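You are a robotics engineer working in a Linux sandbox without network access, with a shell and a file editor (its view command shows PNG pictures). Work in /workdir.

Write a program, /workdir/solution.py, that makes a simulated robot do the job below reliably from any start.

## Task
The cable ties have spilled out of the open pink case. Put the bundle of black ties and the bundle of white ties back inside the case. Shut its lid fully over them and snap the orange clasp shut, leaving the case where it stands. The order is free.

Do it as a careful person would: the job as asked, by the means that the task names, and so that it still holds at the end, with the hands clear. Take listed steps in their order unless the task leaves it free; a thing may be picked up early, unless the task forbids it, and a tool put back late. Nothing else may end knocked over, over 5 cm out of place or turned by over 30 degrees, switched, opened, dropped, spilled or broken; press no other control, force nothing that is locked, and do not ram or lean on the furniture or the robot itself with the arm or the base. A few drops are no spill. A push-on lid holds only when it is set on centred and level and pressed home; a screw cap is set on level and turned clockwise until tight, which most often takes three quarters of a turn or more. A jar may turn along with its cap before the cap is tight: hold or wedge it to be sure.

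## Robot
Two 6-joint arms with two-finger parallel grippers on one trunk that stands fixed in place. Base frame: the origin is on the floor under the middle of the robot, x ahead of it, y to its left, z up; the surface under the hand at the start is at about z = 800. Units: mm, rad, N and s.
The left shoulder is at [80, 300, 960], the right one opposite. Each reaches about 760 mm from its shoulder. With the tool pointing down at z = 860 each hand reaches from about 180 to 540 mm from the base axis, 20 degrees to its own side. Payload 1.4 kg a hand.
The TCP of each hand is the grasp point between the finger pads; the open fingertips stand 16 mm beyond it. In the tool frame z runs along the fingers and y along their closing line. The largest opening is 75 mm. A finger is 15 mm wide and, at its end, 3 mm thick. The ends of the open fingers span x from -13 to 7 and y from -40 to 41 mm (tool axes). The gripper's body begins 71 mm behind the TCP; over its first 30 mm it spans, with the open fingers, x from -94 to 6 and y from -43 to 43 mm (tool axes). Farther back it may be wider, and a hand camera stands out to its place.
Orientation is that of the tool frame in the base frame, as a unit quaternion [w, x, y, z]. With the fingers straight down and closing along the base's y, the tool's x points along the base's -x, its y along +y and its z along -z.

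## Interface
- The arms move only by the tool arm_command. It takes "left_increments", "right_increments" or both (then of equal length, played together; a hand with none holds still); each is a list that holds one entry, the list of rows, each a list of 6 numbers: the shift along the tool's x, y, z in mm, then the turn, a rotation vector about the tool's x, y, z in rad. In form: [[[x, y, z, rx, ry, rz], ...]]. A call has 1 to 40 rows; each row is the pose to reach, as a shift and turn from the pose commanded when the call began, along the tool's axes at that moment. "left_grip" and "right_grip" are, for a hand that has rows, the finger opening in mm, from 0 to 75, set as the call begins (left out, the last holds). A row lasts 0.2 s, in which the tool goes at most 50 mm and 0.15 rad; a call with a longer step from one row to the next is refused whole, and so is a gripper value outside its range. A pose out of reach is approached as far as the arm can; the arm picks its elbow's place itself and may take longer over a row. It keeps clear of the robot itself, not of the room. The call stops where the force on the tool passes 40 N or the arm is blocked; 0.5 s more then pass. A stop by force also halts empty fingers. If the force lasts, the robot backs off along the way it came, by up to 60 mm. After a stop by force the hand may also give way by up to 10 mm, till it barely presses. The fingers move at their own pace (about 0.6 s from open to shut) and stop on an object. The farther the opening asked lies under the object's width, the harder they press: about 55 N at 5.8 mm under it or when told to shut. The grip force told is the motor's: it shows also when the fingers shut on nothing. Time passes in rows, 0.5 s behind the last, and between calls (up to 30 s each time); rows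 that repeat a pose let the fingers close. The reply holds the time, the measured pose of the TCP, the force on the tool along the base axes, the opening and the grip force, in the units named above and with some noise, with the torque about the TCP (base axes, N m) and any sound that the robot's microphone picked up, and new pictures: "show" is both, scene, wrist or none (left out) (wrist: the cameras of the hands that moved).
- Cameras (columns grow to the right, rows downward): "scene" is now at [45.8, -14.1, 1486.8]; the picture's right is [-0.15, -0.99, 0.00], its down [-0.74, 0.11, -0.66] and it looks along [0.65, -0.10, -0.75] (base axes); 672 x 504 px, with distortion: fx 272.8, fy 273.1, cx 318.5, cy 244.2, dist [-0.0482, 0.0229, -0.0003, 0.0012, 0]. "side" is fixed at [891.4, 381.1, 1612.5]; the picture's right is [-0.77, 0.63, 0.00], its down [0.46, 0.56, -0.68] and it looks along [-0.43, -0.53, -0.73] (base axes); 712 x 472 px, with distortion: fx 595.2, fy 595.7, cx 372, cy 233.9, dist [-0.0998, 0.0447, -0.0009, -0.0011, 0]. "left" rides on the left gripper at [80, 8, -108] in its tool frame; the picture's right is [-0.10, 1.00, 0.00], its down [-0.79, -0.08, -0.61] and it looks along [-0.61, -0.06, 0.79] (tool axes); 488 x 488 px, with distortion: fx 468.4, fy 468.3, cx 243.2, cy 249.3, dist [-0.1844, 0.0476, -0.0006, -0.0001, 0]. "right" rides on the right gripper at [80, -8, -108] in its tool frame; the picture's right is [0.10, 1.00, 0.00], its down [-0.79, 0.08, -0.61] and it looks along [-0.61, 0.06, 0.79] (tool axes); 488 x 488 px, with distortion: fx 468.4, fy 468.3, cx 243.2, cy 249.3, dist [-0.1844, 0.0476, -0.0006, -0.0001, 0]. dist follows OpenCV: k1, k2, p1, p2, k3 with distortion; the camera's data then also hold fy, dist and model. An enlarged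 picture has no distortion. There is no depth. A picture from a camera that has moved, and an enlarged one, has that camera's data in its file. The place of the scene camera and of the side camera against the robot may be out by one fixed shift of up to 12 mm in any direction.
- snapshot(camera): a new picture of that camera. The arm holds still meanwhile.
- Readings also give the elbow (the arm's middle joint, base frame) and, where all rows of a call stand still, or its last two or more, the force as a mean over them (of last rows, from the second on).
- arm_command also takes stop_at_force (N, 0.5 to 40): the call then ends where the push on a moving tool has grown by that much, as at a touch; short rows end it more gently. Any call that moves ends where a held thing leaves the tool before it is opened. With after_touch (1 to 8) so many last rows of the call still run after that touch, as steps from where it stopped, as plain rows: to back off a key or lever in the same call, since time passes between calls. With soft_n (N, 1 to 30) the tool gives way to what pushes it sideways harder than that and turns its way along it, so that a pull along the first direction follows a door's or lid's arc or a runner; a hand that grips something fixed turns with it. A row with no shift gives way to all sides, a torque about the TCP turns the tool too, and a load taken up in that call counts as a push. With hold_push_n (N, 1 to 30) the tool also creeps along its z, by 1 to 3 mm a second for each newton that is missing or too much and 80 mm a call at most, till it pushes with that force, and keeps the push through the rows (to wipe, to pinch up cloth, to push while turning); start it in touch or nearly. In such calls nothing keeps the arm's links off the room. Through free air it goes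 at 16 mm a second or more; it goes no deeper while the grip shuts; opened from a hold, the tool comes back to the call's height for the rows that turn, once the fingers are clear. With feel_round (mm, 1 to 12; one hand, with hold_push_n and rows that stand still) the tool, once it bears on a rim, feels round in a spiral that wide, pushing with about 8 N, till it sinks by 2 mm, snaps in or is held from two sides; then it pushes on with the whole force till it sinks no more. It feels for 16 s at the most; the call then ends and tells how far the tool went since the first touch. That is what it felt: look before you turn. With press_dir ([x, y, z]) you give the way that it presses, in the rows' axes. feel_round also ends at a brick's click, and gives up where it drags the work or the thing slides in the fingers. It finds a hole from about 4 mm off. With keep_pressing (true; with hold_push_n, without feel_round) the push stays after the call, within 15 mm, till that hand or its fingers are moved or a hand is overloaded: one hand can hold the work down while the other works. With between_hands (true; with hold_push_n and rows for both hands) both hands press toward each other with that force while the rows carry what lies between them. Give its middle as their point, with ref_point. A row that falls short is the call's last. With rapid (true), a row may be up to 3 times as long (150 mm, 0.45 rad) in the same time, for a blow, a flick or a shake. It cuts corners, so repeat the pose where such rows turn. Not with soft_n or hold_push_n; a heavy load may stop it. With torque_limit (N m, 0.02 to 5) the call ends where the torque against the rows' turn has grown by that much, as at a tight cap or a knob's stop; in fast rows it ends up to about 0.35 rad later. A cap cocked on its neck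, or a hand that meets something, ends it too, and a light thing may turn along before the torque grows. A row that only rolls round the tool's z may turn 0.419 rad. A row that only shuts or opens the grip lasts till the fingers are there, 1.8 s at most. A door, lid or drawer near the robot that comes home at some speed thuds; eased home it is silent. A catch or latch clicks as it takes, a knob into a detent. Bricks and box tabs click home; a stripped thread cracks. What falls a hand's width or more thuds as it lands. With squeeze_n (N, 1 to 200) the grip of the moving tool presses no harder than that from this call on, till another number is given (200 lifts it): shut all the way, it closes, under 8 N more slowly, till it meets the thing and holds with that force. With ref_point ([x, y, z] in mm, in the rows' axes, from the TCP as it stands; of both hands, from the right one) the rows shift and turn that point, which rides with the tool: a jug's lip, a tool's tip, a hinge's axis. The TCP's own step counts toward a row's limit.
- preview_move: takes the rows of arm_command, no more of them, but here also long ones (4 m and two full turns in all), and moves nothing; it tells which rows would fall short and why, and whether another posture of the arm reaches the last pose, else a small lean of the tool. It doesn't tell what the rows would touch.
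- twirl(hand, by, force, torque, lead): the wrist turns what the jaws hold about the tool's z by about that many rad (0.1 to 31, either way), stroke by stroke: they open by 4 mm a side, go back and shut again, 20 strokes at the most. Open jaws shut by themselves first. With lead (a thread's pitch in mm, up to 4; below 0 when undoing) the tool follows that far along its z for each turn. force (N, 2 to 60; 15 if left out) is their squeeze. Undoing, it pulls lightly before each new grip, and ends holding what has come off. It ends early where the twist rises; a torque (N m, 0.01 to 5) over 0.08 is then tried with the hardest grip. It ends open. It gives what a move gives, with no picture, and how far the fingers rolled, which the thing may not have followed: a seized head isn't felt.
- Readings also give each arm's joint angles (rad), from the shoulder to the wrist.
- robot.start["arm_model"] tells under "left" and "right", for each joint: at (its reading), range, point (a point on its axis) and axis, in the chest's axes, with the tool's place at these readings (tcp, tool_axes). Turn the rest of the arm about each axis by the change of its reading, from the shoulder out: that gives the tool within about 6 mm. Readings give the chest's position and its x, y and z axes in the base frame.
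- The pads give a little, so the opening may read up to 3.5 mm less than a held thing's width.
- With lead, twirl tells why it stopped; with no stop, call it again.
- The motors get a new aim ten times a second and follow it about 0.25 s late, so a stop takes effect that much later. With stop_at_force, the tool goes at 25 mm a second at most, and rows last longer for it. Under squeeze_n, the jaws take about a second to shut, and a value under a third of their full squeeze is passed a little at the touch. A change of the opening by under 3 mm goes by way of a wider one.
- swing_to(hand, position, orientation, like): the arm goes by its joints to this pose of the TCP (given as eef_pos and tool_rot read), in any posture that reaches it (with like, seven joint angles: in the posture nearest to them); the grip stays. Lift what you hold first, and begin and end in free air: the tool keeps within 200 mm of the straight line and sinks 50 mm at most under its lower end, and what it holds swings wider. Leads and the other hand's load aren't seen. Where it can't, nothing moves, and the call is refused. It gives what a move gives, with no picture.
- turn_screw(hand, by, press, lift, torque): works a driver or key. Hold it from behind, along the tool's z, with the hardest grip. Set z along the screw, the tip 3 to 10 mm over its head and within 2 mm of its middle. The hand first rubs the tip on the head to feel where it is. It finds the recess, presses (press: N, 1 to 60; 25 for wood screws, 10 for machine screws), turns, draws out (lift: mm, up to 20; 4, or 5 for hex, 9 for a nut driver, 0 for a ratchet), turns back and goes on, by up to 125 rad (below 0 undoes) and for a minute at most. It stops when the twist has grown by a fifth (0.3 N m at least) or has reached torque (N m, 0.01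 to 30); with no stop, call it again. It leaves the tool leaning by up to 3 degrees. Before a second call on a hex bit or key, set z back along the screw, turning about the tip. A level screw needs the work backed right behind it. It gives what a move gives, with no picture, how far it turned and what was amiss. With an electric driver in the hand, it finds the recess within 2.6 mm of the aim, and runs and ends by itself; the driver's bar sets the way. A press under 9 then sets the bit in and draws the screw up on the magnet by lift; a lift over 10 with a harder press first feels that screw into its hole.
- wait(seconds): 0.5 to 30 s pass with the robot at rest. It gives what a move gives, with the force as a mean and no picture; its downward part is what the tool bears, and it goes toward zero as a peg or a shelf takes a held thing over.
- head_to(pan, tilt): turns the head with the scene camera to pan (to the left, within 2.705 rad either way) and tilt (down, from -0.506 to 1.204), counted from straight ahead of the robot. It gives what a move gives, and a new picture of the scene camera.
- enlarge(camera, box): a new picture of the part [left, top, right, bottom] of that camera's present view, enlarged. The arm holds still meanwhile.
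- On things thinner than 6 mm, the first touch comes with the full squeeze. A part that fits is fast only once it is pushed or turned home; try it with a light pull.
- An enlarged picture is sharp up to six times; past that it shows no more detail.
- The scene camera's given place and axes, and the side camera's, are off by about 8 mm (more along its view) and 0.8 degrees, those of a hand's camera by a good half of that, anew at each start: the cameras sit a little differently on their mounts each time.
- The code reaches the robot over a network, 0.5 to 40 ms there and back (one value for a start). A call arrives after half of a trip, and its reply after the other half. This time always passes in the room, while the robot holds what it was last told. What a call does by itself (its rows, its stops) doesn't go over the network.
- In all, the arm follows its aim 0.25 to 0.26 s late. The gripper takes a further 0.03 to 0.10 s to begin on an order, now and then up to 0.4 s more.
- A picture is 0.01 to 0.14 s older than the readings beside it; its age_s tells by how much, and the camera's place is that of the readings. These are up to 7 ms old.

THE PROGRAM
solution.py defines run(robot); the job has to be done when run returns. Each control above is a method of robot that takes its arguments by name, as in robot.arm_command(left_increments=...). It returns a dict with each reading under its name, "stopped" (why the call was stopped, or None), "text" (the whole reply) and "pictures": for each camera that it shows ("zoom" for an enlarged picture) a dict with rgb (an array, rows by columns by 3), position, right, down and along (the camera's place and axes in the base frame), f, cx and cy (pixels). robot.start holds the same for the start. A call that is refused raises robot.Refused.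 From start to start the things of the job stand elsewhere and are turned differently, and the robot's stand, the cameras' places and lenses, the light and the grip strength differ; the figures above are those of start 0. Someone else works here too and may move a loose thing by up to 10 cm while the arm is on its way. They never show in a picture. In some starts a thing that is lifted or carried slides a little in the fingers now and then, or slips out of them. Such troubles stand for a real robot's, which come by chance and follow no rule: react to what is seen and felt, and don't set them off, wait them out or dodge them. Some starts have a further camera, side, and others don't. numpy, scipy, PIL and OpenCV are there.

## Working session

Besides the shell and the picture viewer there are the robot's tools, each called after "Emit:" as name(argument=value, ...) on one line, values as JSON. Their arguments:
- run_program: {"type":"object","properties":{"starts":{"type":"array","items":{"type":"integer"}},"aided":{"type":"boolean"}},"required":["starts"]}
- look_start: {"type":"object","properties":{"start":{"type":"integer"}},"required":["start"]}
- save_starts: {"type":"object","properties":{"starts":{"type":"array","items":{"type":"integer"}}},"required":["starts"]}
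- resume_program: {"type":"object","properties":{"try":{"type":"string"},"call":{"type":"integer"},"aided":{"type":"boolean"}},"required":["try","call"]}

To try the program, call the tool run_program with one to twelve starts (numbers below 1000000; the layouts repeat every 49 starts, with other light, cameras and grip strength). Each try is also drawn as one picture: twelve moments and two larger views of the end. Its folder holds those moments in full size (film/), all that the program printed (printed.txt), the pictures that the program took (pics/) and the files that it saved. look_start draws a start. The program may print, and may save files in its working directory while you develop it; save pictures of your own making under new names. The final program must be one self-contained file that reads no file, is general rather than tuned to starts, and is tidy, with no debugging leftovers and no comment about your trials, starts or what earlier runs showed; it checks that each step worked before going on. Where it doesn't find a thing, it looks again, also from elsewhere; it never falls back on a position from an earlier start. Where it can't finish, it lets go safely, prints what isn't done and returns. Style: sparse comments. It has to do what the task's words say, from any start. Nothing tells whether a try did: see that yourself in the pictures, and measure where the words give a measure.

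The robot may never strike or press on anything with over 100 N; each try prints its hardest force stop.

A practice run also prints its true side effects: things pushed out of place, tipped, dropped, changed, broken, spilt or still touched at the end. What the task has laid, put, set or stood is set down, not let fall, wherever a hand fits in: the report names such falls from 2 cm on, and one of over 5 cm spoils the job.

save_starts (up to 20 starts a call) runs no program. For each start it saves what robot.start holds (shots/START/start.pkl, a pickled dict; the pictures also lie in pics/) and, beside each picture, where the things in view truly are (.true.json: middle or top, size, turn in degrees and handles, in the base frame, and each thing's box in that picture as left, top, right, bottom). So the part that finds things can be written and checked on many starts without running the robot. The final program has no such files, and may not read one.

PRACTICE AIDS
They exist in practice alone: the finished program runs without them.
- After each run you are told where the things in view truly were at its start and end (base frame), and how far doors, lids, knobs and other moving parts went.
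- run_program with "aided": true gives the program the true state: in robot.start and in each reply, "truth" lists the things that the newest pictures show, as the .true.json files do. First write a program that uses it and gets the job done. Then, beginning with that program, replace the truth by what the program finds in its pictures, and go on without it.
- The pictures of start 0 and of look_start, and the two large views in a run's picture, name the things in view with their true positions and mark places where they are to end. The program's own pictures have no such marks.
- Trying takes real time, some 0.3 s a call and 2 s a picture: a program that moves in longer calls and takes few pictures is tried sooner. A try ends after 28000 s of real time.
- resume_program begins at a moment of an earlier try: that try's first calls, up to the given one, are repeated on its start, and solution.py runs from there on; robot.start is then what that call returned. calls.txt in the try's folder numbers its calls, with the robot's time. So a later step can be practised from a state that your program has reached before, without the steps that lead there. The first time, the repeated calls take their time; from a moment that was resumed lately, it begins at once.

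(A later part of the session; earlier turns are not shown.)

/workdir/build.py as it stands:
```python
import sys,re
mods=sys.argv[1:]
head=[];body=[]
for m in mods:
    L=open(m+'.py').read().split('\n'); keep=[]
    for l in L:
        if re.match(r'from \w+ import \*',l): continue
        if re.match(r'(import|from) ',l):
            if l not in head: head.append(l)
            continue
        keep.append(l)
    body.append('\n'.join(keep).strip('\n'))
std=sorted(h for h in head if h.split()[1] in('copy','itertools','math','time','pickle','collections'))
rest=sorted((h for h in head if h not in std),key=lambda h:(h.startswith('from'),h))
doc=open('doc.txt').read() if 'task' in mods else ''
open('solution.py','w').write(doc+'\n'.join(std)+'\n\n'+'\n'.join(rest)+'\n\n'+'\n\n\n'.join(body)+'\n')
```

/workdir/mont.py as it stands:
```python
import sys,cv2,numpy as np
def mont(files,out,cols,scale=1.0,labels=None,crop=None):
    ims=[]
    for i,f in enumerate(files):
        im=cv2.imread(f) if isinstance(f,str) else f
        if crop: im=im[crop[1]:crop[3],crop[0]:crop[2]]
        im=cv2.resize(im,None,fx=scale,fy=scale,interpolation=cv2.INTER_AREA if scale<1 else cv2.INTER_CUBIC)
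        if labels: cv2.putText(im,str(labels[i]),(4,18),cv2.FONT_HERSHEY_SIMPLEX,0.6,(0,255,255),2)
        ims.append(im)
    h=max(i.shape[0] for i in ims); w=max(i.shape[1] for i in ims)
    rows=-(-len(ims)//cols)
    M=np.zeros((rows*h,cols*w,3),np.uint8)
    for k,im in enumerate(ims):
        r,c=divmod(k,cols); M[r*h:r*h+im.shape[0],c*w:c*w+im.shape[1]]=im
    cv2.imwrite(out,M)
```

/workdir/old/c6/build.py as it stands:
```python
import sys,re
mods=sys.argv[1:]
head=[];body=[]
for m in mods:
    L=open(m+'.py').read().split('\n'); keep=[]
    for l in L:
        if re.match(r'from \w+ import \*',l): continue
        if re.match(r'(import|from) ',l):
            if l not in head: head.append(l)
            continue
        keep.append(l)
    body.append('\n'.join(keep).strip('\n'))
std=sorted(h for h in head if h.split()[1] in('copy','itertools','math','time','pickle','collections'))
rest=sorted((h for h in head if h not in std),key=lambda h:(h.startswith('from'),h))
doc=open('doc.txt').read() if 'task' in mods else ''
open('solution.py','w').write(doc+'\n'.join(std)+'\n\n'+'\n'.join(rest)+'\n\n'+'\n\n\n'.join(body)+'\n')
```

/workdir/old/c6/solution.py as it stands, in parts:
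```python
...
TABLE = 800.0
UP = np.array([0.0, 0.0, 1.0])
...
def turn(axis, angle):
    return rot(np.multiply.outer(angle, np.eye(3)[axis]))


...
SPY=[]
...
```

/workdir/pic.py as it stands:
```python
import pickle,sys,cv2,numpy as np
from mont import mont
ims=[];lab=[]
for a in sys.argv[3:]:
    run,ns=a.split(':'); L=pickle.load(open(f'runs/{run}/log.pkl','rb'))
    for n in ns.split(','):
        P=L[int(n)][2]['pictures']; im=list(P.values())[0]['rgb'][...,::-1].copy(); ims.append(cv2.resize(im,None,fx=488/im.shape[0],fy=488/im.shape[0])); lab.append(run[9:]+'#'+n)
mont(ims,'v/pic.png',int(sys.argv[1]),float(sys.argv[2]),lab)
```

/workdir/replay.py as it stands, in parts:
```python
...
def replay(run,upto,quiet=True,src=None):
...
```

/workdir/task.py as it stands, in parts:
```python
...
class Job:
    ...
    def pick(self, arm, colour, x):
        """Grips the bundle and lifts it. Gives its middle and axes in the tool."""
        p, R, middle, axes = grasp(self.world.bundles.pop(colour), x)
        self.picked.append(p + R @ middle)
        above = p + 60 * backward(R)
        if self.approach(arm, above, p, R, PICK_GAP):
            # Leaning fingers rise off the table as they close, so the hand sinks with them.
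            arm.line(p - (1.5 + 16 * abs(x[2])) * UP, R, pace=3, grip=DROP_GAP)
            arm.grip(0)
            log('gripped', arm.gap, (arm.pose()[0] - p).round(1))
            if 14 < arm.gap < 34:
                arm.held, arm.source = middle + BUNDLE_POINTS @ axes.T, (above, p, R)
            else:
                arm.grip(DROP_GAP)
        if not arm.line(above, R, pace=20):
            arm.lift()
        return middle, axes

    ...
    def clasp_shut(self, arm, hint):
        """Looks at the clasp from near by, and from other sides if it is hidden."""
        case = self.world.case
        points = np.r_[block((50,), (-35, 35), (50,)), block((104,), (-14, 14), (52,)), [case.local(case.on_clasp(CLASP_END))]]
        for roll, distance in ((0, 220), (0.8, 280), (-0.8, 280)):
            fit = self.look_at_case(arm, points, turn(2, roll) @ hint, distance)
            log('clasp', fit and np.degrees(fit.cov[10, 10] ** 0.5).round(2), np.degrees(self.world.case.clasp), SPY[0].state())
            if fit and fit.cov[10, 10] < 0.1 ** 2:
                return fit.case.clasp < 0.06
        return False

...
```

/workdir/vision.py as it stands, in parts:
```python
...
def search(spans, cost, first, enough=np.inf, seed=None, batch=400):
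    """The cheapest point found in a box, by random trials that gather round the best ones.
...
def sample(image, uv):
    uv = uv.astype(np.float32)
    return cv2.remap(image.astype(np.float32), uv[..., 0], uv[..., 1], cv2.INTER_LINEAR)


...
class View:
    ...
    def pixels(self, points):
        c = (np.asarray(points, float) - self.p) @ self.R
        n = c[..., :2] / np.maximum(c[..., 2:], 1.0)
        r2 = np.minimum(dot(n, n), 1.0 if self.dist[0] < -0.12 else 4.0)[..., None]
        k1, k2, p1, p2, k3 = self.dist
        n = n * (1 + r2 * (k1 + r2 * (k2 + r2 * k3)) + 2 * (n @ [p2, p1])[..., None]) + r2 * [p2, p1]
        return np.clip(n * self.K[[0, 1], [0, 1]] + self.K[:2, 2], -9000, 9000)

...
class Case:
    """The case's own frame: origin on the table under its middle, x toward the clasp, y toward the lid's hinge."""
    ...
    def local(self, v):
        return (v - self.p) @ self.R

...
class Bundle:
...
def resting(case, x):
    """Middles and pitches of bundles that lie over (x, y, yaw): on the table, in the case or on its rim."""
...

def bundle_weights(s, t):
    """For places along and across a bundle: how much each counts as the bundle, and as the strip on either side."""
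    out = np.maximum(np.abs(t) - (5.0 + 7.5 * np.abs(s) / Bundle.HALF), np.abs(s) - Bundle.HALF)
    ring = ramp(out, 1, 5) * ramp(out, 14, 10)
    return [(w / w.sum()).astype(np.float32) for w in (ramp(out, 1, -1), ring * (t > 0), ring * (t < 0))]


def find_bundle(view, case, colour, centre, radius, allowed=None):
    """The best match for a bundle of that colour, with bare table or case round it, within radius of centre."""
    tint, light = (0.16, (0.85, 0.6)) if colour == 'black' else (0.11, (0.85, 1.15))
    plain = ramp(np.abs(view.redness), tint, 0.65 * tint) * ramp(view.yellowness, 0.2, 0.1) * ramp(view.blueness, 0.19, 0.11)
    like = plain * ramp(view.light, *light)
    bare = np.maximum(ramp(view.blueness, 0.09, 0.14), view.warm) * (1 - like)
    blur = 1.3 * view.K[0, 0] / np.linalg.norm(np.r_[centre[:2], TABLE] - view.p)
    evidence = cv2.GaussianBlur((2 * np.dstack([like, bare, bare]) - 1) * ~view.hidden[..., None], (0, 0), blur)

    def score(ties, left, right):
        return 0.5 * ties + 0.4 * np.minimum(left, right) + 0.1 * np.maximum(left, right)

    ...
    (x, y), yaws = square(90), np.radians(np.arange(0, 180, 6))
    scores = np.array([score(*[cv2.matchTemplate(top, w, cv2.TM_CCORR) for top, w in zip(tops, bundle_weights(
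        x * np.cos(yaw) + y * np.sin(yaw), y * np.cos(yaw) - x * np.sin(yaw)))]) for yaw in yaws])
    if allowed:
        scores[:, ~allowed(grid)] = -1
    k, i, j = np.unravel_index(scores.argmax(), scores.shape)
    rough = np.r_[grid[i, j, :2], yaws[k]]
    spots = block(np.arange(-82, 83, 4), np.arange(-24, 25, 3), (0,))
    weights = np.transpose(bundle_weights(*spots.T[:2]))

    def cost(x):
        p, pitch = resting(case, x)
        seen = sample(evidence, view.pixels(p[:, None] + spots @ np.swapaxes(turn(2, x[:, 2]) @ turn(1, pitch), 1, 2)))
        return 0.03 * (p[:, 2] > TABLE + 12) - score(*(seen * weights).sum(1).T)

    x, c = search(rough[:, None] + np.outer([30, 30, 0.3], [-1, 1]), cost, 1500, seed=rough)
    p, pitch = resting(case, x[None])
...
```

Emit:
resume_program(try="034_start31", call=43, aided=true)

```text
start 31: the program crashed; ended at 118 s after 1 calls; force stops 0; side effects: ties is still touched; picture: runs/035_start31/film.png
truly, at the start (base frame, mm): black cable tie bundle middle [445.0, 206.0, 806.0], turned -97.0 degrees; pink case middle [572.0, -74.0, 818.0], turned 17.0 degrees; white cable tie bundle middle [588.0, 199.0, 806.0], turned 25.0 degrees; pink case lid middle [549.0, 5.0, 889.0], turned to 110.0 degrees (shut 0.0, open 110.0); orange case clasp middle [680.0, -41.0, 815.0], turned to 70.0 degrees (shut 0.0, open 70.0); wound stator middle [375.0, -372.0, 824.0], turned 179.0 degrees; wound stator middle [420.0, -279.0, 824.0], turned 178.0 degrees; wound stator middle [419.0, -371.0, 861.0], turned -88.0 degrees; green pen middle [342.0, 420.0, 804.0], turned -110.0 degrees; wound stator middle [464.0, -280.0, 861.0], turned -92.0 degrees; wound stator middle [463.0, -372.0, 898.0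], turned -180.0 degrees; wound stator middle [335.0, -464.0, 824.0], turned -88.0 degrees; wound stator middle [379.0, -464.0, 861.0], turned 179.0 degrees; wound stator middle [463.0, -372.0, 824.0], turned 179.0 degrees; wound stator middle [508.0, -279.0, 898.0], turned 179.0 degrees; wound stator middle [422.0, -463.0, 898.0], turned 179.0 degrees
truly, at the end (base frame, mm): black cable tie bundle middle [560.0, -54.0, 810.0], turned -163.0 degrees; pink case middle [572.0, -74.0, 818.0], turned 17.0 degrees; white cable tie bundle middle [561.0, 190.0, 846.0], turned 31.0 degrees; pink case lid middle [549.0, 5.0, 889.0], turned to 110.0 degrees (shut 0.0, open 110.0); orange case clasp middle [680.0, -41.0, 815.0], turned to 70.0 degrees (shut 0.0, open 70.0); tally book middle [594.0, 386.0, 804.0], turned -172.0 degrees; green pen middle [342.0, 420.0, 804.0], turned -110.0 degrees; black-grip vice lever middle [808.0, 100.0, 930.0], turned to 0.0 degrees (shut 0.0, open 100.0); slotted stator middle [372.0, 650.0, 836.0], turned -149.0 degrees; copper coil hank middle [850.0, 430.0, 835.0], turned -180.0 degrees; wound stator middle [552.0, -279.0, 861.0], turned 179.0 degrees; wound stator middle [508.0, -280.0, 824.0], turned -89.0 degrees; wound stator middle [508.0, -279.0, 898.0], turned 179.0 degrees; wound stator middle [464.0, -280.0, 861.0], turned -92.0 degrees
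truly, parts that move: pink case lid turns from 0 (shut) to 110 (open) degrees: 110 at the start, 110 to 110 on the way, 110 at the end; orange case clasp turns from 0 (shut) to 70 (open) degrees: 70 at the start, 70 to 70 on the way, 70 at the end; black-grip vice lever turns from 0 (shut) to 100 (open) degrees: 0 at the start, 0 to 0 on the way, 0 at the end; black-grip vice jaw slides from -14 (shut) to 2 (open) mm: -0 at the start, -0 to -0 on the way, -0 at the end
start [515.8, 173.5, 870.1] 25.4 56.1 ([561.0, 190.0, 846.0], 31.0, 2) None
Traceback (most recent call last):
  File "solution.py", line 10, in run
    show('snap',robot.snapshot(camera='right'))
    ~~~~^^^^^^^^^^^^^^^^^^^^^^^^^^^^^^^^^^^^^^^
  File "solution.py", line 7, in show
    print(tag,o['right_eef_pos'],o['right_finger_gap'],o['right_grip_force'],w and (w['centre'],w['yaw'],w.get('tilt')),o.get('stopped'))
              ~^^^^^^^^^^^^^^^^^
KeyError: 'right_eef_pos'
```

```bash
cd /workdir; sed -i "s/    show('snap',robot.snapshot(camera='right'))/    robot.snapshot(camera='right')/" solution.py
```

```text
(no output)
```

Emit:
resume_program(try="034_start31", call=43, aided=true)

```text
start 31: the program ran to its end; ended at 132 s after 14 calls; force stops 0; side effects: ties is still touched; picture: runs/036_start31/film.png
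truly, at the start (base frame, mm): black cable tie bundle middle [445.0, 206.0, 806.0], turned -97.0 degrees; pink case middle [572.0, -74.0, 818.0], turned 17.0 degrees; white cable tie bundle middle [588.0, 199.0, 806.0], turned 25.0 degrees; pink case lid middle [549.0, 5.0, 889.0], turned to 110.0 degrees (shut 0.0, open 110.0); orange case clasp middle [680.0, -41.0, 815.0], turned to 70.0 degrees (shut 0.0, open 70.0); wound stator middle [375.0, -372.0, 824.0], turned 179.0 degrees; wound stator middle [420.0, -279.0, 824.0], turned 178.0 degrees; wound stator middle [419.0, -371.0, 861.0], turned -88.0 degrees; green pen middle [342.0, 420.0, 804.0], turned -110.0 degrees; wound stator middle [464.0, -280.0, 861.0], turned -92.0 degrees; wound stator middle [463.0, -372.0, 898.0], turned -180.0 degrees; wound stator middle [335.0, -464.0, 824.0], turned -88.0 degrees; wound stator middle [379.0, -464.0, 861.0], turned 179.0 degrees; wound stator middle [463.0, -372.0, 824.0], turned 179.0 degrees; wound stator middle [508.0, -279.0, 898.0], turned 179.0 degrees; wound stator middle [422.0, -463.0, 898.0], turned 179.0 degrees
truly, at the end (base frame, mm): black cable tie bundle middle [560.0, -54.0, 810.0], turned -163.0 degrees; pink case middle [572.0, -74.0, 818.0], turned 17.0 degrees; white cable tie bundle middle [567.0, 89.0, 979.0], turned 27.0 degrees; pink case lid middle [549.0, 5.0, 889.0], turned to 110.0 degrees (shut 0.0, open 110.0); orange case clasp middle [680.0, -41.0, 815.0], turned to 70.0 degrees (shut 0.0, open 70.0); green pen middle [342.0, 420.0, 804.0], turned -110.0 degrees; black-grip vice lever middle [808.0, 100.0, 930.0], turned to 0.0 degrees (shut 0.0, open 100.0); slotted stator middle [372.0, 650.0, 836.0], turned -149.0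 degrees; wound stator middle [552.0, -281.0, 935.0], turned 180.0 degrees; wound stator middle [508.0, -279.0, 898.0], turned 179.0 degrees; wound stator middle [640.0, -280.0, 935.0], turned -179.0 degrees; wound stator middle [596.0, -279.0, 898.0], turned -88.0 degrees; wound stator middle [552.0, -279.0, 861.0], turned 179.0 degrees; wound stator middle [464.0, -280.0, 861.0], turned -92.0 degrees; tally book middle [594.0, 386.0, 804.0], turned -172.0 degrees; wound stator middle [640.0, -279.0, 861.0], turned -179.0 degrees
truly, parts that move: pink case lid turns from 0 (shut) to 110 (open) degrees: 110 at the start, 110 to 110 on the way, 110 at the end; orange case clasp turns from 0 (shut) to 70 (open) degrees: 70 at the start, 70 to 70 on the way, 70 at the end; black-grip vice lever turns from 0 (shut) to 100 (open) degrees: 0 at the start, 0 to 0 on the way, 0 at the end; black-grip vice jaw slides from -14 (shut) to 2 (open) mm: -0 at the start, -0 to -0 on the way, -0 at the end
start [515.8, 173.5, 870.1] 25.4 56.1 ([561.0, 190.0, 846.0], 31.0, 2) None
wait [515.6, 173.5, 869.9] 25.3 55.7 ([561.0, 190.0, 846.0], 30.0, 2) None
0 [520.2, 171.7, 898.7] 26.7 0.9 ([556.0, 187.0, 846.0], 29.0, 34) None
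1 [529.9, 165.7, 936.2] 25.2 55.8 ([568.0, 183.0, 885.0], 29.0, 32) None
2 [534.1, 161.1, 965.1] 25.2 56.1 ([573.0, 180.0, 916.0], 29.0, 31) None
3 [537.2, 154.3, 1001.4] 25.2 55.9 ([577.0, 175.0, 954.0], 29.0, 29) None
4 [541.6, 144.6, 1031.7] 24.6 55.9 ([583.0, 167.0, 986.0], 29.0, 27) None
5 [543.2, 133.9, 1034.8] 24.6 56.0 ([584.0, 156.0, 989.0], 28.0, 31) None
6 [543.7, 123.2, 1034.5] 24.6 55.5 ([583.0, 145.0, 988.0], 28.0, 35) None
7 [543.2, 111.5, 1030.9] 24.6 55.9 ([581.0, 133.0, 982.0], 27.0, 39) None
8 [541.2, 100.9, 1027.4] 24.6 56.2 ([577.0, 122.0, 978.0], 27.0, 44) None
9 [540.3, 90.9, 1028.3] 24.6 55.7 ([575.0, 112.0, 979.0], 27.0, 48) None
10 [539.1, 79.6, 1030.1] 24.6 56.3 ([573.0, 100.0, 979.0], 27.0, 53) None
11 [535.5, 68.1, 1030.2] 24.6 56.1 ([567.0, 89.0, 979.0], 27.0, 57) None
```

```bash
cd /workdir; python3 pic.py 4 0.7 034_start31:50,67,70,76,110,127,130,165; cat replay.py | head -60; cat t54.py
```

```text
"""replay(run, upto): re-runs the run's own solution.py on its logged replies; returns (module, job) at call number upto."""
import pickle,sys,types,os,re
import numpy as np
np.set_printoptions(suppress=True,linewidth=200,precision=2)
class End(Exception): pass
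def replay(run,upto,quiet=True,src=None):
    L=pickle.load(open(f'runs/{run}/log.pkl','rb'))
    text=src or open(f'runs/{run}/solution.py').read()
    text=text.replace("LOG=open('log.txt','w')","LOG=open('/dev/null','w')" if quiet else "import sys; LOG=sys.stdout")
    m=types.ModuleType('m'); exec(text,m.__dict__)
    class R:
        start=L[0][2]; n=0
        class Refused(Exception): pass
        def __getattr__(s,name):
            def f(**kw):
                if R.n>=upto: raise End()
                R.n+=1
                assert L[R.n][0]==name,(R.n,L[R.n][0],name)
                return L[R.n][2]
            return f
    S=m.Spy(R()); m.SPY.append(S); jobs=[]
    init=m.Job.__init__
    def new(self,robot): init(self,robot); jobs.append(self)
    m.Job.__init__=new
    try: m.main(S)
    except End: pass
    return m,jobs[0],L
# at each grip: where the hand's model thinks it is against the true bundle, in the case's frame (frame offset removed)
from replay import *
for run in sys.argv[1:]:
    src=open(f'runs/{run}/solution.py').read()
    src=src.replace("            arm.grip(0)\n            log('gripped'","            before=SPY[0].T[colour+' cable tie bundle']; arm.grip(0); __import__('builtins').CB(self,arm,colour,x,p,R,before,SPY[0])\n            log('gripped'")
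    def CB(job,arm,colour,x,p,R,t,S):
        import vision as V
        c=S.T['pink case']; case=V.Case(c['centre'],np.radians(c['yaw'])); b=V.Bundle(t['centre'],np.radians(t['yaw']))
        pp,RR=arm.pose(); tip=case.world(job.world.case.local(pp+RR@[2.3,0,16])); plan=case.world(job.world.case.local(p+R@[2.3,0,16]))
        t2=S.T[colour+' cable tie bundle']
        print(run,'#%d'%S.n,colour[0],arm.side[0],'gap %.0f'%arm.gap,'x',x.round(2),'tip in bundle',((tip-b.p)@b.R).round(),'planned',((plan-b.p)@b.R).round(),'moved by',(np.array(t2['centre'])-t['centre']).round(),t2['yaw']-t['yaw'],'reach %.0f'%np.linalg.norm((p-arm.model.base)[:2]))
    import builtins; builtins.CB=CB
    replay(run,999,src=src)
```

View /workdir/v/pic.png

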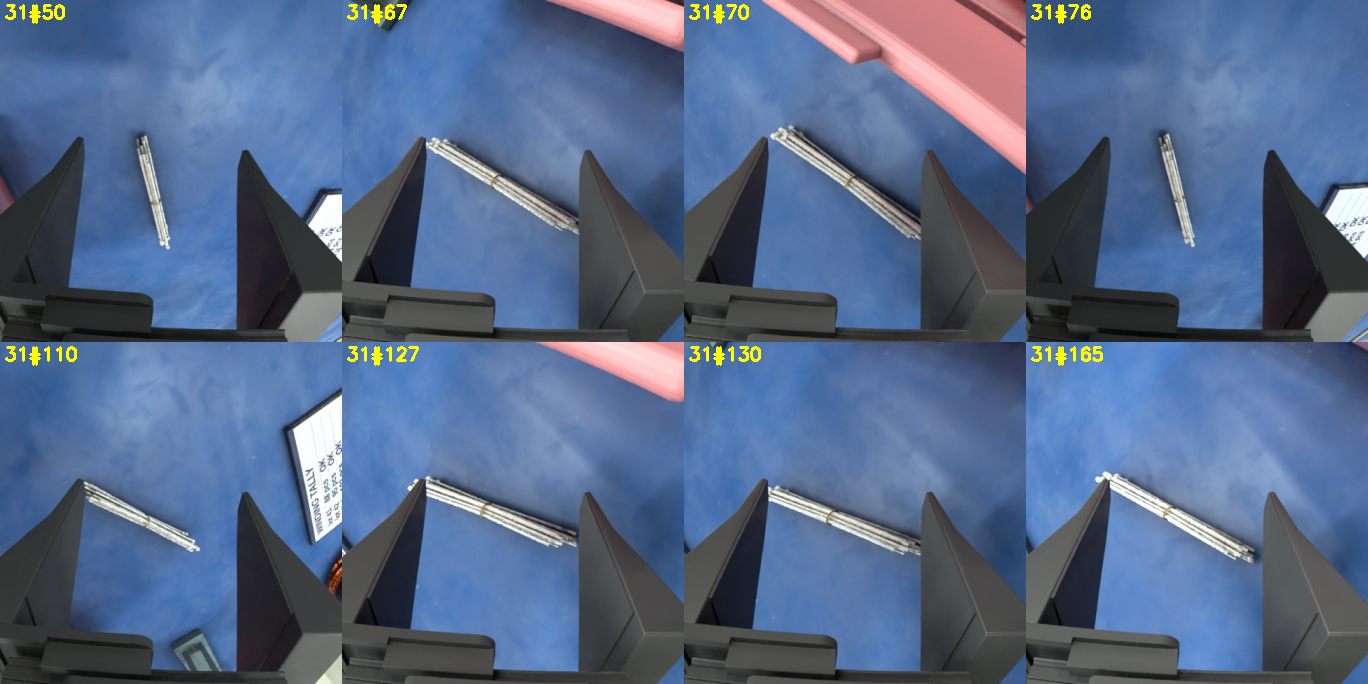

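```bash
cd /workdir; python3 - <<'E'
s=open('vision.py').read()
s=s.replace('''def bundle_weights(s, t):
    """For places along and across a bundle: how much each counts as the bundle, and as the strip on either side."""
    out = np.maximum(np.abs(t) - (5.0 + 7.5 * np.abs(s) / Bundle.HALF), np.abs(s) - Bundle.HALF)''','''def bundle_weights(s, t, flare=7.5):
    """For places along and across a bundle: how much each counts as the bundle, and as the strip on either side."""
    out = np.maximum(np.abs(t) - (5.0 + flare * np.abs(s) / Bundle.HALF), np.abs(s) - Bundle.HALF)''')
old=s[s.index("    weights = np.transpose(bundle_weights(*spots.T[:2]))"):]
new='''
    def refined(flare, rise):
        weights = np.transpose(bundle_weights(*spots.T[:2], flare))

        def cost(x):
            p, pitch = resting(case, x)
            seen = sample(evidence, view.pixels(p[:, None] + rise * UP + spots @ np.swapaxes(turn(2, x[:, 2]) @ turn(1, pitch), 1, 2)))
            return 0.03 * (p[:, 2] > TABLE + 12) - score(*(seen * weights).sum(1).T)

        x, c = search(rough[:, None] + np.outer([30, 30, 0.3], [-1, 1]), cost, 1500, seed=rough)
        p, pitch = resting(case, x[None])
        return Bundle(p[0], x[2], pitch[0], -c)

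    flat = refined(7.5, 0)
    on_edge = refined(2, 7) if 0.3 < flat.score < 0.75 else flat
    return on_edge if on_edge.score > flat.score + 0.05 else flat
'''
s=s.replace(old,new)
open('vision.py','w').write(s)
t=open('task.py').read()
t=t.replace("if 14 < arm.gap < 34:","if 7 < arm.gap < 34:")
open('task.py','w').write(t)
E
cat > t57.py <<'E'
# re-run every find_bundle call of a run with the current vision code; compare with the run's own
from replay import *
import vision as V, builtins
for run in sys.argv[1:]:
    src=open(f'runs/{run}/solution.py').read()
    src=src.replace("def find_bundle(view","def find_bundle(*a):\n    b=find_bundle0(*a); __import__('builtins').CB(a,b,SPY[0]); return b\ndef find_bundle0(view")
    def CB(a,b,S):
        if not 0.25<b.score<0.78: return
        n=V.find_bundle(*a); t=S.T[a[2]+' cable tie bundle']; c=S.T['pink case']; case=V.Case(c['centre'],np.radians(c['yaw']))
        true=case.local(np.array(t['centre']))
        print(run,'#%d'%S.n,a[2],'old %.2f new %.2f'%(b.score,n.score),'err old',(a[1].local(b.p)-true).round(),'new',(a[1].local(n.p)-true).round(),'z',t['centre'][2],flush=True)
    builtins.CB=CB
    replay(run,999,src=src)
E
export OMP_NUM_THREADS=1; (python3 t57.py 034_start31 034_start1 034_start35 > v/a.txt 2>&1 &  python3 t57.py 034_start5 034_start13 034_start42 034_start48 034_start15 > v/b.txt 2>&1; wait); cat v/a.txt v/b.txt
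```

```text
Still running in the background as job /tmp/bash_jobs.1000/1ed993d0d936 (pid 7926).
```

```bash
cd /workdir; cat v/a.txt v/b.txt
```

```text
034_start31 #47 black old 0.36 new 0.45 err old [-54.   6.  20.] new [-53.   9.  20.] z 810.0
034_start31 #47 white old 0.61 new 0.80 err old [14.  2. -7.] new [ 3.  1. -7.] z 813.0
034_start31 #50 white old 0.60 new 0.79 err old [21.  6. -7.] new [13.  6. -7.] z 813.0
034_start31 #64 black old 0.36 new 0.45 err old [-54.   6.  20.] new [-53.   9.  20.] z 810.0
034_start31 #64 white old 0.60 new 0.79 err old [15.  1. -7.] new [ 7.  1. -7.] z 813.0
034_start31 #67 white old 0.48 new 0.59 err old [18.  7. -7.] new [13.  4. -7.] z 813.0
034_start31 #70 white old 0.50 new 0.59 err old [19.  6. -7.] new [13.  2. -7.] z 813.0
034_start31 #73 black old 0.36 new 0.46 err old [-54.   7.  20.] new [-53.   9.  20.] z 810.0
034_start31 #73 white old 0.59 new 0.79 err old [ 7.  0. -7.] new [ 8.  1. -7.] z 813.0
034_start31 #76 white old 0.60 new 0.78 err old [21.  7. -7.] new [13.  5. -7.] z 813.0
034_start31 #90 black old 0.36 new 0.45 err old [-54.   7.  20.] new [-53.   9.  20.] z 810.0
034_start31 #90 white old 0.60 new 0.73 err old [20.  3. -7.] new [21.  4. -7.] z 813.0
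034_start31 #93 white old 0.65 new 0.65 err old [19.  4. -7.] new [19.  4. -7.] z 813.0
034_start31 #107 black old 0.36 new 0.46 err old [-54.   7.  20.] new [-53.   9.  20.] z 810.0
034_start31 #107 white old 0.61 new 0.74 err old [18.  3. -7.] new [19.  4. -7.] z 813.0
034_start31 #110 white old 0.65 new 0.80 err old [20.  5. -7.] new [12.  5. -7.] z 813.0
034_start31 #124 black old 0.36 new 0.45 err old [-54.   6.  20.] new [-53.   9.  20.] z 810.0
034_start31 #124 white old 0.62 new 0.76 err old [14.  3. -7.] new [14.  3. -7.] z 813.0
034_start31 #127 white old 0.53 new 0.64 err old [14. 10. -7.] new [12.  6. -7.] z 813.0
034_start31 #130 white old 0.46 new 0.59 err old [24.  9. -7.] new [17.  6. -7.] z 813.0
034_start31 #133 black old 0.36 new 0.46 err old [-54.   7.  20.] new [-53.   9.  20.] z 810.0
034_start31 #133 white old 0.60 new 0.71 err old [21.  4. -7.] new [21.  5. -7.] z 813.0
034_start31 #136 white old 0.53 new 0.67 err old [19.  9. -7.] new [15.  5. -7.] z 813.0
034_start31 #139 white old 0.51 new 0.65 err old [19.  6. -7.] new [12.  2. -7.] z 813.0
034_start31 #142 black old 0.36 new 0.45 err old [-54.   7.  20.] new [-53.   9.  20.] z 810.0
034_start31 #142 white old 0.60 new 0.79 err old [ 7.  0. -7.] new [ 7.  2. -7.] z 813.0
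034_start31 #145 white old 0.61 new 0.69 err old [18.  8. -7.] new [12.  3. -7.] z 813.0
034_start31 #159 black old 0.36 new 0.45 err old [-54.   7.  20.] new [-53.   9.  20.] z 810.0
034_start31 #159 white old 0.61 new 0.78 err old [ 9.  1. -7.] new [ 9.  2. -7.] z 813.0
034_start31 #162 white old 0.52 new 0.63 err old [10.  8. -7.] new [ 8.  4. -7.] z 813.0
034_start31 #165 white old 0.41 new 0.56 err old [23.  9. -7.] new [13.  6. -7.] z 813.0
Stopped: the white bundle is not in the case. Not done: putting the bundles in, shutting the lid, shutting the clasp.
034_start1 #4 white old 0.34 new 0.34 err old [ -1. 201.   0.] new [ -1. 201.   0.] z 806.0
034_start1 #40 black old 0.41 new 0.48 err old [-57.  -6.  20.] new [-61.  -9.  20.] z 810.0
034_start1 #40 white old 0.34 new 0.34 err old [ -1. 201.  -0.] new [ -1. 201.  -0.] z 806.0
034_start1 #69 black old 0.41 new 0.47 err old [-57.  -6.  20.] new [-61.  -9.  20.] z 810.0
034_start1 #98 black old 0.42 new 0.48 err old [-57.  -6.  20.] new [-61.  -9.  20.] z 810.0
034_start1 #98 white old 0.34 new 0.34 err old [-49. 334.  -4.] new [-49. 334.  -4.] z 810.0
034_start1 #107 white old 0.34 new 0.34 err old [-48. 336.  -4.] new [-48. 336.  -4.] z 810.0
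034_start1 #143 white old 0.34 new 0.34 err old [-48. 336.  -4.] new [-48. 336.  -4.] z 810.0
034_start35 #4 black old 0.70 new 0.70 err old [ 0. -2. -0.] new [ 0. -2. -0.] z 806.0
034_start35 #13 black old 0.70 new 0.70 err old [-0.  1.  0.] new [-0.  1.  0.] z 806.0
034_start35 #73 white old 0.52 new 0.52 err old [ -6.   8. -13.] new [ -6.   8. -13.] z 822.0
034_start35 #76 white old 0.33 new 0.33 err old [-407.  174.  -16.] new [-407.  174.  -16.] z 822.0
034_start35 #85 white old 0.33 new 0.33 err old [-408.  173.  -16.] new [-408.  173.  -16.] z 822.0
034_start35 #138 white old 0.33 new 0.33 err old [-384.  194.  -16.] new [-384.  194.  -16.] z 822.0
034_start5 #49 white old 0.78 new 0.78 err old [ 6. -1. -0.] new [ 6. -1. -0.] z 806.0
034_start5 #73 white old 0.74 new 0.74 err old [-2.  1. -1.] new [-2.  1. -1.] z 810.0
034_start5 #76 black old 0.36 new 0.36 err old [ 75. -23.  23.] new [ 75. -23.  23.] z 810.0
034_start5 #76 white old 0.35 new 0.35 err old [-420.  -75.   -4.] new [-420.  -75.   -4.] z 810.0
034_start5 #85 white old 0.35 new 0.35 err old [-420.  -78.   -4.] new [-420.  -78.   -4.] z 810.0
034_start5 #115 white old 0.35 new 0.35 err old [-414.  -66.   -4.] new [-414.  -66.   -4.] z 810.0
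034_start13 #4 white old 0.70 new 0.70 err old [2. 3. 0.] new [2. 3. 0.] z 806.0
034_start13 #33 black old 0.72 new 0.72 err old [ 3.  1. -1.] new [ 3.  1. -1.] z 810.0
034_start13 #43 white old 0.69 new 0.69 err old [-11.  -0.  -0.] new [-11.  -0.  -0.] z 806.0
034_start13 #53 white old 0.76 new 0.76 err old [1. 0. 0.] new [1. 0. 0.] z 806.0
034_start13 #56 white old 0.63 new 0.63 err old [ 9. -4.  0.] new [ 9. -4.  0.] z 806.0
034_start13 #76 black old 0.74 new 0.74 err old [-0.  1. -1.] new [-0.  1. -1.] z 810.0
034_start13 #79 white old 0.36 new 0.36 err old [434. 204.  -4.] new [434. 204.  -4.] z 810.0
034_start13 #88 white old 0.36 new 0.36 err old [435. 203.  -4.] new [435. 203.  -4.] z 810.0
034_start13 #121 white old 0.36 new 0.36 err old [432. 213.  -4.] new [432. 213.  -4.] z 810.0
034_start42 #43 white old 0.66 new 0.66 err old [-2.  1.  0.] new [-2.  1.  0.] z 806.0
034_start42 #53 black old 0.29 new 0.29 err old [-65. -27.  21.] new [-65. -27.  21.] z 810.0
034_start42 #81 black old 0.40 new 0.40 err old [ 0. -1. -1.] new [ 0. -1. -1.] z 810.0
034_start42 #81 white old 0.67 new 0.67 err old [-2. 10. -9.] new [-2. 10. -9.] z 818.0
034_start42 #84 white old 0.34 new 0.34 err old [-381. -100.  -12.] new [-381. -100.  -12.] z 818.0
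034_start42 #93 white old 0.34 new 0.34 err old [-383.  -93.  -12.] new [-383.  -93.  -12.] z 818.0
034_start42 #124 white old 0.34 new 0.34 err old [-385.  -89.  -12.] new [-385.  -89.  -12.] z 818.0
034_start48 #4 black old 0.67 new 0.67 err old [ 1. -1.  0.] new [ 1. -1.  0.] z 806.0
034_start48 #4 white old 0.75 new 0.75 err old [-1. -2.  0.] new [-1. -2.  0.] z 806.0
034_start48 #13 black old 0.69 new 0.69 err old [ 5. -4.  0.] new [ 5. -4.  0.] z 806.0
034_start48 #33 black old 0.77 new 0.77 err old [-1. -0. -1.] new [-1. -0. -1.] z 810.0
034_start48 #43 white old 0.75 new 0.75 err old [-0. -8.  0.] new [-0. -8.  0.] z 806.0
034_start48 #70 black old 0.72 new 0.72 err old [-0. -0. -1.] new [-0. -0. -1.] z 810.0
034_start48 #70 white old 0.77 new 0.77 err old [-3. -0. -1.] new [-3. -0. -1.] z 810.0
034_start48 #73 black old 0.37 new 0.45 err old [64.  0. 23.] new [61.  1. 21.] z 810.0
034_start48 #73 white old 0.33 new 0.33 err old [-216. -361.   -4.] new [-216. -361.   -4.] z 810.0
034_start48 #82 white old 0.33 new 0.33 err old [-216. -361.   -4.] new [-216. -361.   -4.] z 810.0
034_start48 #116 white old 0.32 new 0.32 err old [-191. -368.   -4.] new [-191. -368.   -4.] z 810.0
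034_start15 #52 black old 0.77 new 0.77 err old [-0. -1. -1.] new [-0. -1. -1.] z 810.0
034_start15 #55 white old 0.66 new 0.66 err old [-9.  3.  0.] new [-9.  3.  0.] z 806.0
034_start15 #76 black old 0.77 new 0.77 err old [-0. -0. -1.] new [-0. -0. -1.] z 810.0
034_start15 #79 black old 0.29 new 0.29 err old [-71. -11.  23.] new [-71. -11.  23.] z 810.0
034_start15 #79 white old 0.34 new 0.34 err old [-403.   21.   -4.] new [-403.   21.   -4.] z 810.0
034_start15 #88 white old 0.34 new 0.34 err old [-403.   22.   -4.] new [-403.   22.   -4.] z 810.0
034_start15 #133 white old 0.34 new 0.34 err old [-403.   25.   -4.] new [-403.   25.   -4.] z 810.0
```

```bash
cd /workdir; sed -i 's/return 0.03 \* (p\[:, 2\] > TABLE + 12) - score/return (0.03 + 0.05 * rise) * (p[:, 2] > TABLE + 12) - score/' vision.py; grep -h -i "click" runs/03*/log.txt | head; for f in runs/03[1-4]*/log.txt; do grep -E "^#[0-9]+ clasp" $f | awk -v f=${f:5:12} '{ if ($3=="in") printf "S %.1f/%s ", $5, $NF; else printf "%.1f(%s)/%s ", $4,$3,$NF} END {print " " f}'; done; grep -E "hook|clasp|share" runs/034_start42/log.txt runs/034_start35/log.txt runs/034_start15/log.txt| cut -c1-190
```

```text
 031_start1/l
72.0(1.63)/70.0 1.6(0.7)/0.0 S -0.6/0.0  031_start13/
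 031_start20/
70.6(1.39)/70.0 69.3(1.82)/69.1 54.1(1.06)/51.2 54.9(0.96)/51.7 21.1(0.56)/19.6 S 20.8/19.6 20.9(0.68)/19.7 1.3(0.74)/0.0 S 1.1/0.0  031_start42/
 032_start1/l
71.4(1.67)/70.0 0.8(0.67)/0.0 S 1.1/0.0  032_start19/
69.5(1.28)/70.0 0.4(0.48)/0.0 S 1.3/0.0  032_start20/
75.4(2.35)/70.0 30.9(1.88)/31.4 1.1(0.69)/0.0 S -1.2/0.0  032_start25/
 032_start38/
74.8(2.69)/70.0 -0.4(1.82)/0.0 S -0.6/0.0  032_start43/
 033_start1/l
71.3(1.17)/70.0 71.4(1.43)/70.0 64.7(1.07)/64.7 61.9(1.13)/60.7 61.8(1.0)/60.8 S 61.4/60.9 61.4(1.4)/60.9 51.1(1.78)/51.2 53.7(1.03)/53.4 57.4(1.33)/57.4 S 57.5/57.4 59.0(0.99)/57.5 60.0(0.93)/59.2 59.3(0.89)/58.3 S 58.6/58.3 59.8(1.03)/58.3 59.0(0.96)/59.0 61.2(1.09)/61.1 S 61.7/61.1  033_start15/
71.6(1.09)/70.0 0.0(None)/0.0 0.0(None)/0.0 1.0(0.53)/0.0 S 1.1/0.0  033_start22/
72.9(1.39)/70.0 5.4(0.46)/3.1 2.1(0.58)/0.0 S -1.8/0.0  033_start31/
71.0(1.19)/70.0 39.9(0.87)/40.8 0.6(0.47)/0.0 S 2.2/0.0  033_start35/
72.4(1.08)/70.0 2.0(0.52)/0.0 S 1.5/0.0  033_start38/
72.6(2.04)/70.0 46.8(1.35)/44.3 24.7(2.3)/24.3 1.9(1.5)/2.9 S 2.4/2.9  033_start40/
70.2(1.11)/70.0 44.5(0.83)/44.9 7.1(0.49)/6.7 0.8(0.44)/0.1 S 1.5/0.2  033_start46/
73.0(None)/70.0 71.6(1.51)/70.0 0.0(None)/0.0 1.1(0.66)/0.0 S 1.2/0.0  033_start48/
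70.7(1.14)/70.0 43.3(0.65)/41.7 1.8(0.53)/0.0 S 1.3/0.0  033_start5/l
72.7(2.04)/70.0 7.4(0.93)/6.0 1.3(0.94)/0.0 S 0.1/0.0  034_start1/l
72.1(1.88)/70.0 1.2(0.61)/0.0 0.9(0.51)/0.0 S -0.0/0.0  034_start13/
41.5(1.2)/70.0 71.0(1.44)/70.0 2.4(0.69)/1.3 0.9(0.75)/0.0 S 1.5/0.0  034_start15/
 034_start31/
71.7(1.19)/70.0 70.6(1.18)/70.0 22.6(0.62)/22.4 0.6(0.48)/0.0 0.7(0.62)/0.2 S 0.9/0.2  034_start35/
69.9(1.64)/70.0 12.3(0.55)/11.0 2.8(0.74)/1.6 S 2.8/1.6  034_start42/
72.0(1.48)/70.0 6.2(0.53)/5.1 1.4(0.55)/0.0 S 1.1/0.0  034_start48/
71.5(1.77)/70.0 12.2(1.05)/10.7 1.6(0.55)/0.0 S 1.2/0.0  034_start5/l
runs/034_start42/log.txt:#93 lid 0.8598207173932498 case d[4. 0. 0.] dyaw 2.0 tilt 0 lid -0.0 clasp 70.0
runs/034_start42/log.txt:#93 share 26 right [-38.32  -0.11   1.2    0.    -1.29]
runs/034_start42/log.txt:#102 clasp 1.64 69.94591749992074 case d[4. 0. 0.] dyaw 2.0 tilt 0 lid -0.0 clasp 70.0
runs/034_start42/log.txt:#102 hook [ 3.63  1.   -0.35 -0.41  0.78] 24 1.259206757316889
runs/034_start42/log.txt:#111 clasp 0.55 12.315196568306611 case d[6. 1. 0.] dyaw 3.0 tilt 0 lid -0.0 clasp 11.0
runs/034_start42/log.txt:#111 hook [12.    0.71 -0.29 -0.08  0.05] 4 0.6094312722646188
runs/034_start42/log.txt:#119 clasp 0.74 2.791378649301033 case d[6. 1. 0.] dyaw 3.0 tilt 0 lid -0.0 clasp 1.6
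runs/034_start42/log.txt:#124 clasp in survey 2.786992415900051 case d[6. 1. 0.] dyaw 3.0 tilt 0 lid -0.0 clasp 1.6
runs/034_start35/log.txt:#85 lid 0.3190190890285404 case d[0. 0. 0.] dyaw 0.0 tilt 0 lid -0.0 clasp 70.0
runs/034_start35/log.txt:#85 share 21 right [-29.08  -0.2    0.48  -0.01  -1.71]
runs/034_start35/log.txt:#91 share 21 right [-30.33  -0.47   0.56  -0.01  -1.38]
runs/034_start35/log.txt:#99 clasp 1.19 71.65330994246558 case d[ 0. -1.  0.] dyaw 0.0 tilt 0 lid -0.0 clasp 70.0
runs/034_start35/log.txt:#99 hook [12.    0.17 -0.33  0.09 -0.7 ] 19 1.7656611981764627
runs/034_start35/log.txt:#106 clasp 1.18 70.55279783940418 case d[ 1. 13.  0.] dyaw 3.0 tilt 0 lid -0.0 clasp 70.0
runs/034_start35/log.txt:#106 hook [12.    0.09 -0.35  0.02  0.23] 14 1.7551547625938992
runs/034_start35/log.txt:#113 clasp 0.62 22.550155628172327 case d[ 2. 13.  0.] dyaw 3.0 tilt 0 lid -0.0 clasp 22.4
runs/034_start35/log.txt:#113 hook [12.    0.19 -0.28  0.08 -0.49] 4 0.8308467615789664
runs/034_start35/log.txt:#124 clasp 0.48 0.5701866548653101 case d[ 2. 12.  0.] dyaw 3.0 tilt 0 lid -0.0 clasp 0.0
runs/034_start35/log.txt:#124 hook [12.    0.2  -0.23 -0.23  0.44] 2 0.5622458003005948
runs/034_start35/log.txt:#133 clasp 0.62 0.6651908234160017 case d[ 2. 12.  0.] dyaw 3.0 tilt 0 lid -0.0 clasp 0.2
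runs/034_start35/log.txt:#138 clasp in survey 0.90857828882877 case d[ 2. 12.  0.] dyaw 3.0 tilt 0 lid -0.0 clasp 0.2
runs/034_start15/log.txt:#88 lid 0.9369640600571071 case d[0. 0. 0.] dyaw 0.0 tilt 0 lid -0.0 clasp 70.0
runs/034_start15/log.txt:#88 share 21 right [-32.48  -0.21   0.59   0.    -1.56]
runs/034_start15/log.txt:#94 share 21 right [-33.29   0.     0.69  -0.01  -1.26]
runs/034_start15/log.txt:#102 clasp 1.2 41.534393706328345 case d[ 1. -1.  0.] dyaw 0.0 tilt 0 lid -0.0 clasp 70.0
runs/034_start15/log.txt:#102 hook [12.    0.52 -0.46  0.05 -0.42] 9 1.242839263933364
runs/034_start15/log.txt:#110 clasp 1.44 70.97649412007573 case d[ 1. -1.  0.] dyaw 0.0 tilt 0 lid -0.0 clasp 70.0
runs/034_start15/log.txt:#110 hook [ 3.37  0.94 -0.42 -0.23  0.76] 26 1.3156362344395682
runs/034_start15/log.txt:#119 clasp 0.69 2.410339889374214 case d[ 2. -1.  0.] dyaw 0.0 tilt 0 lid -0.0 clasp 1.3
runs/034_start15/log.txt:#119 hook [11.04  0.99 -0.63  0.51  1.14] 9 0.5744724281220888
runs/034_start15/log.txt:#128 clasp 0.75 0.8855867100307809 case d[ 3. -1.  0.] dyaw 1.0 tilt 0 lid -0.0 clasp 0.0
runs/034_start15/log.txt:#133 clasp in survey 1.466351857416972 case d[ 3. -1.  0.] dyaw 1.0 tilt 0 lid -0.0 clasp 0.0
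```

```bash
cd /workdir; grep -l -i click runs/*/log.txt runs/*/printed.txt | head; sed -i 's/return fit.case.clasp < 0.06/return fit.case.clasp < 0.04/' task.py; python3 build.py kin vision arm world plan task spy2 exp10
```

```text
(no output)
```

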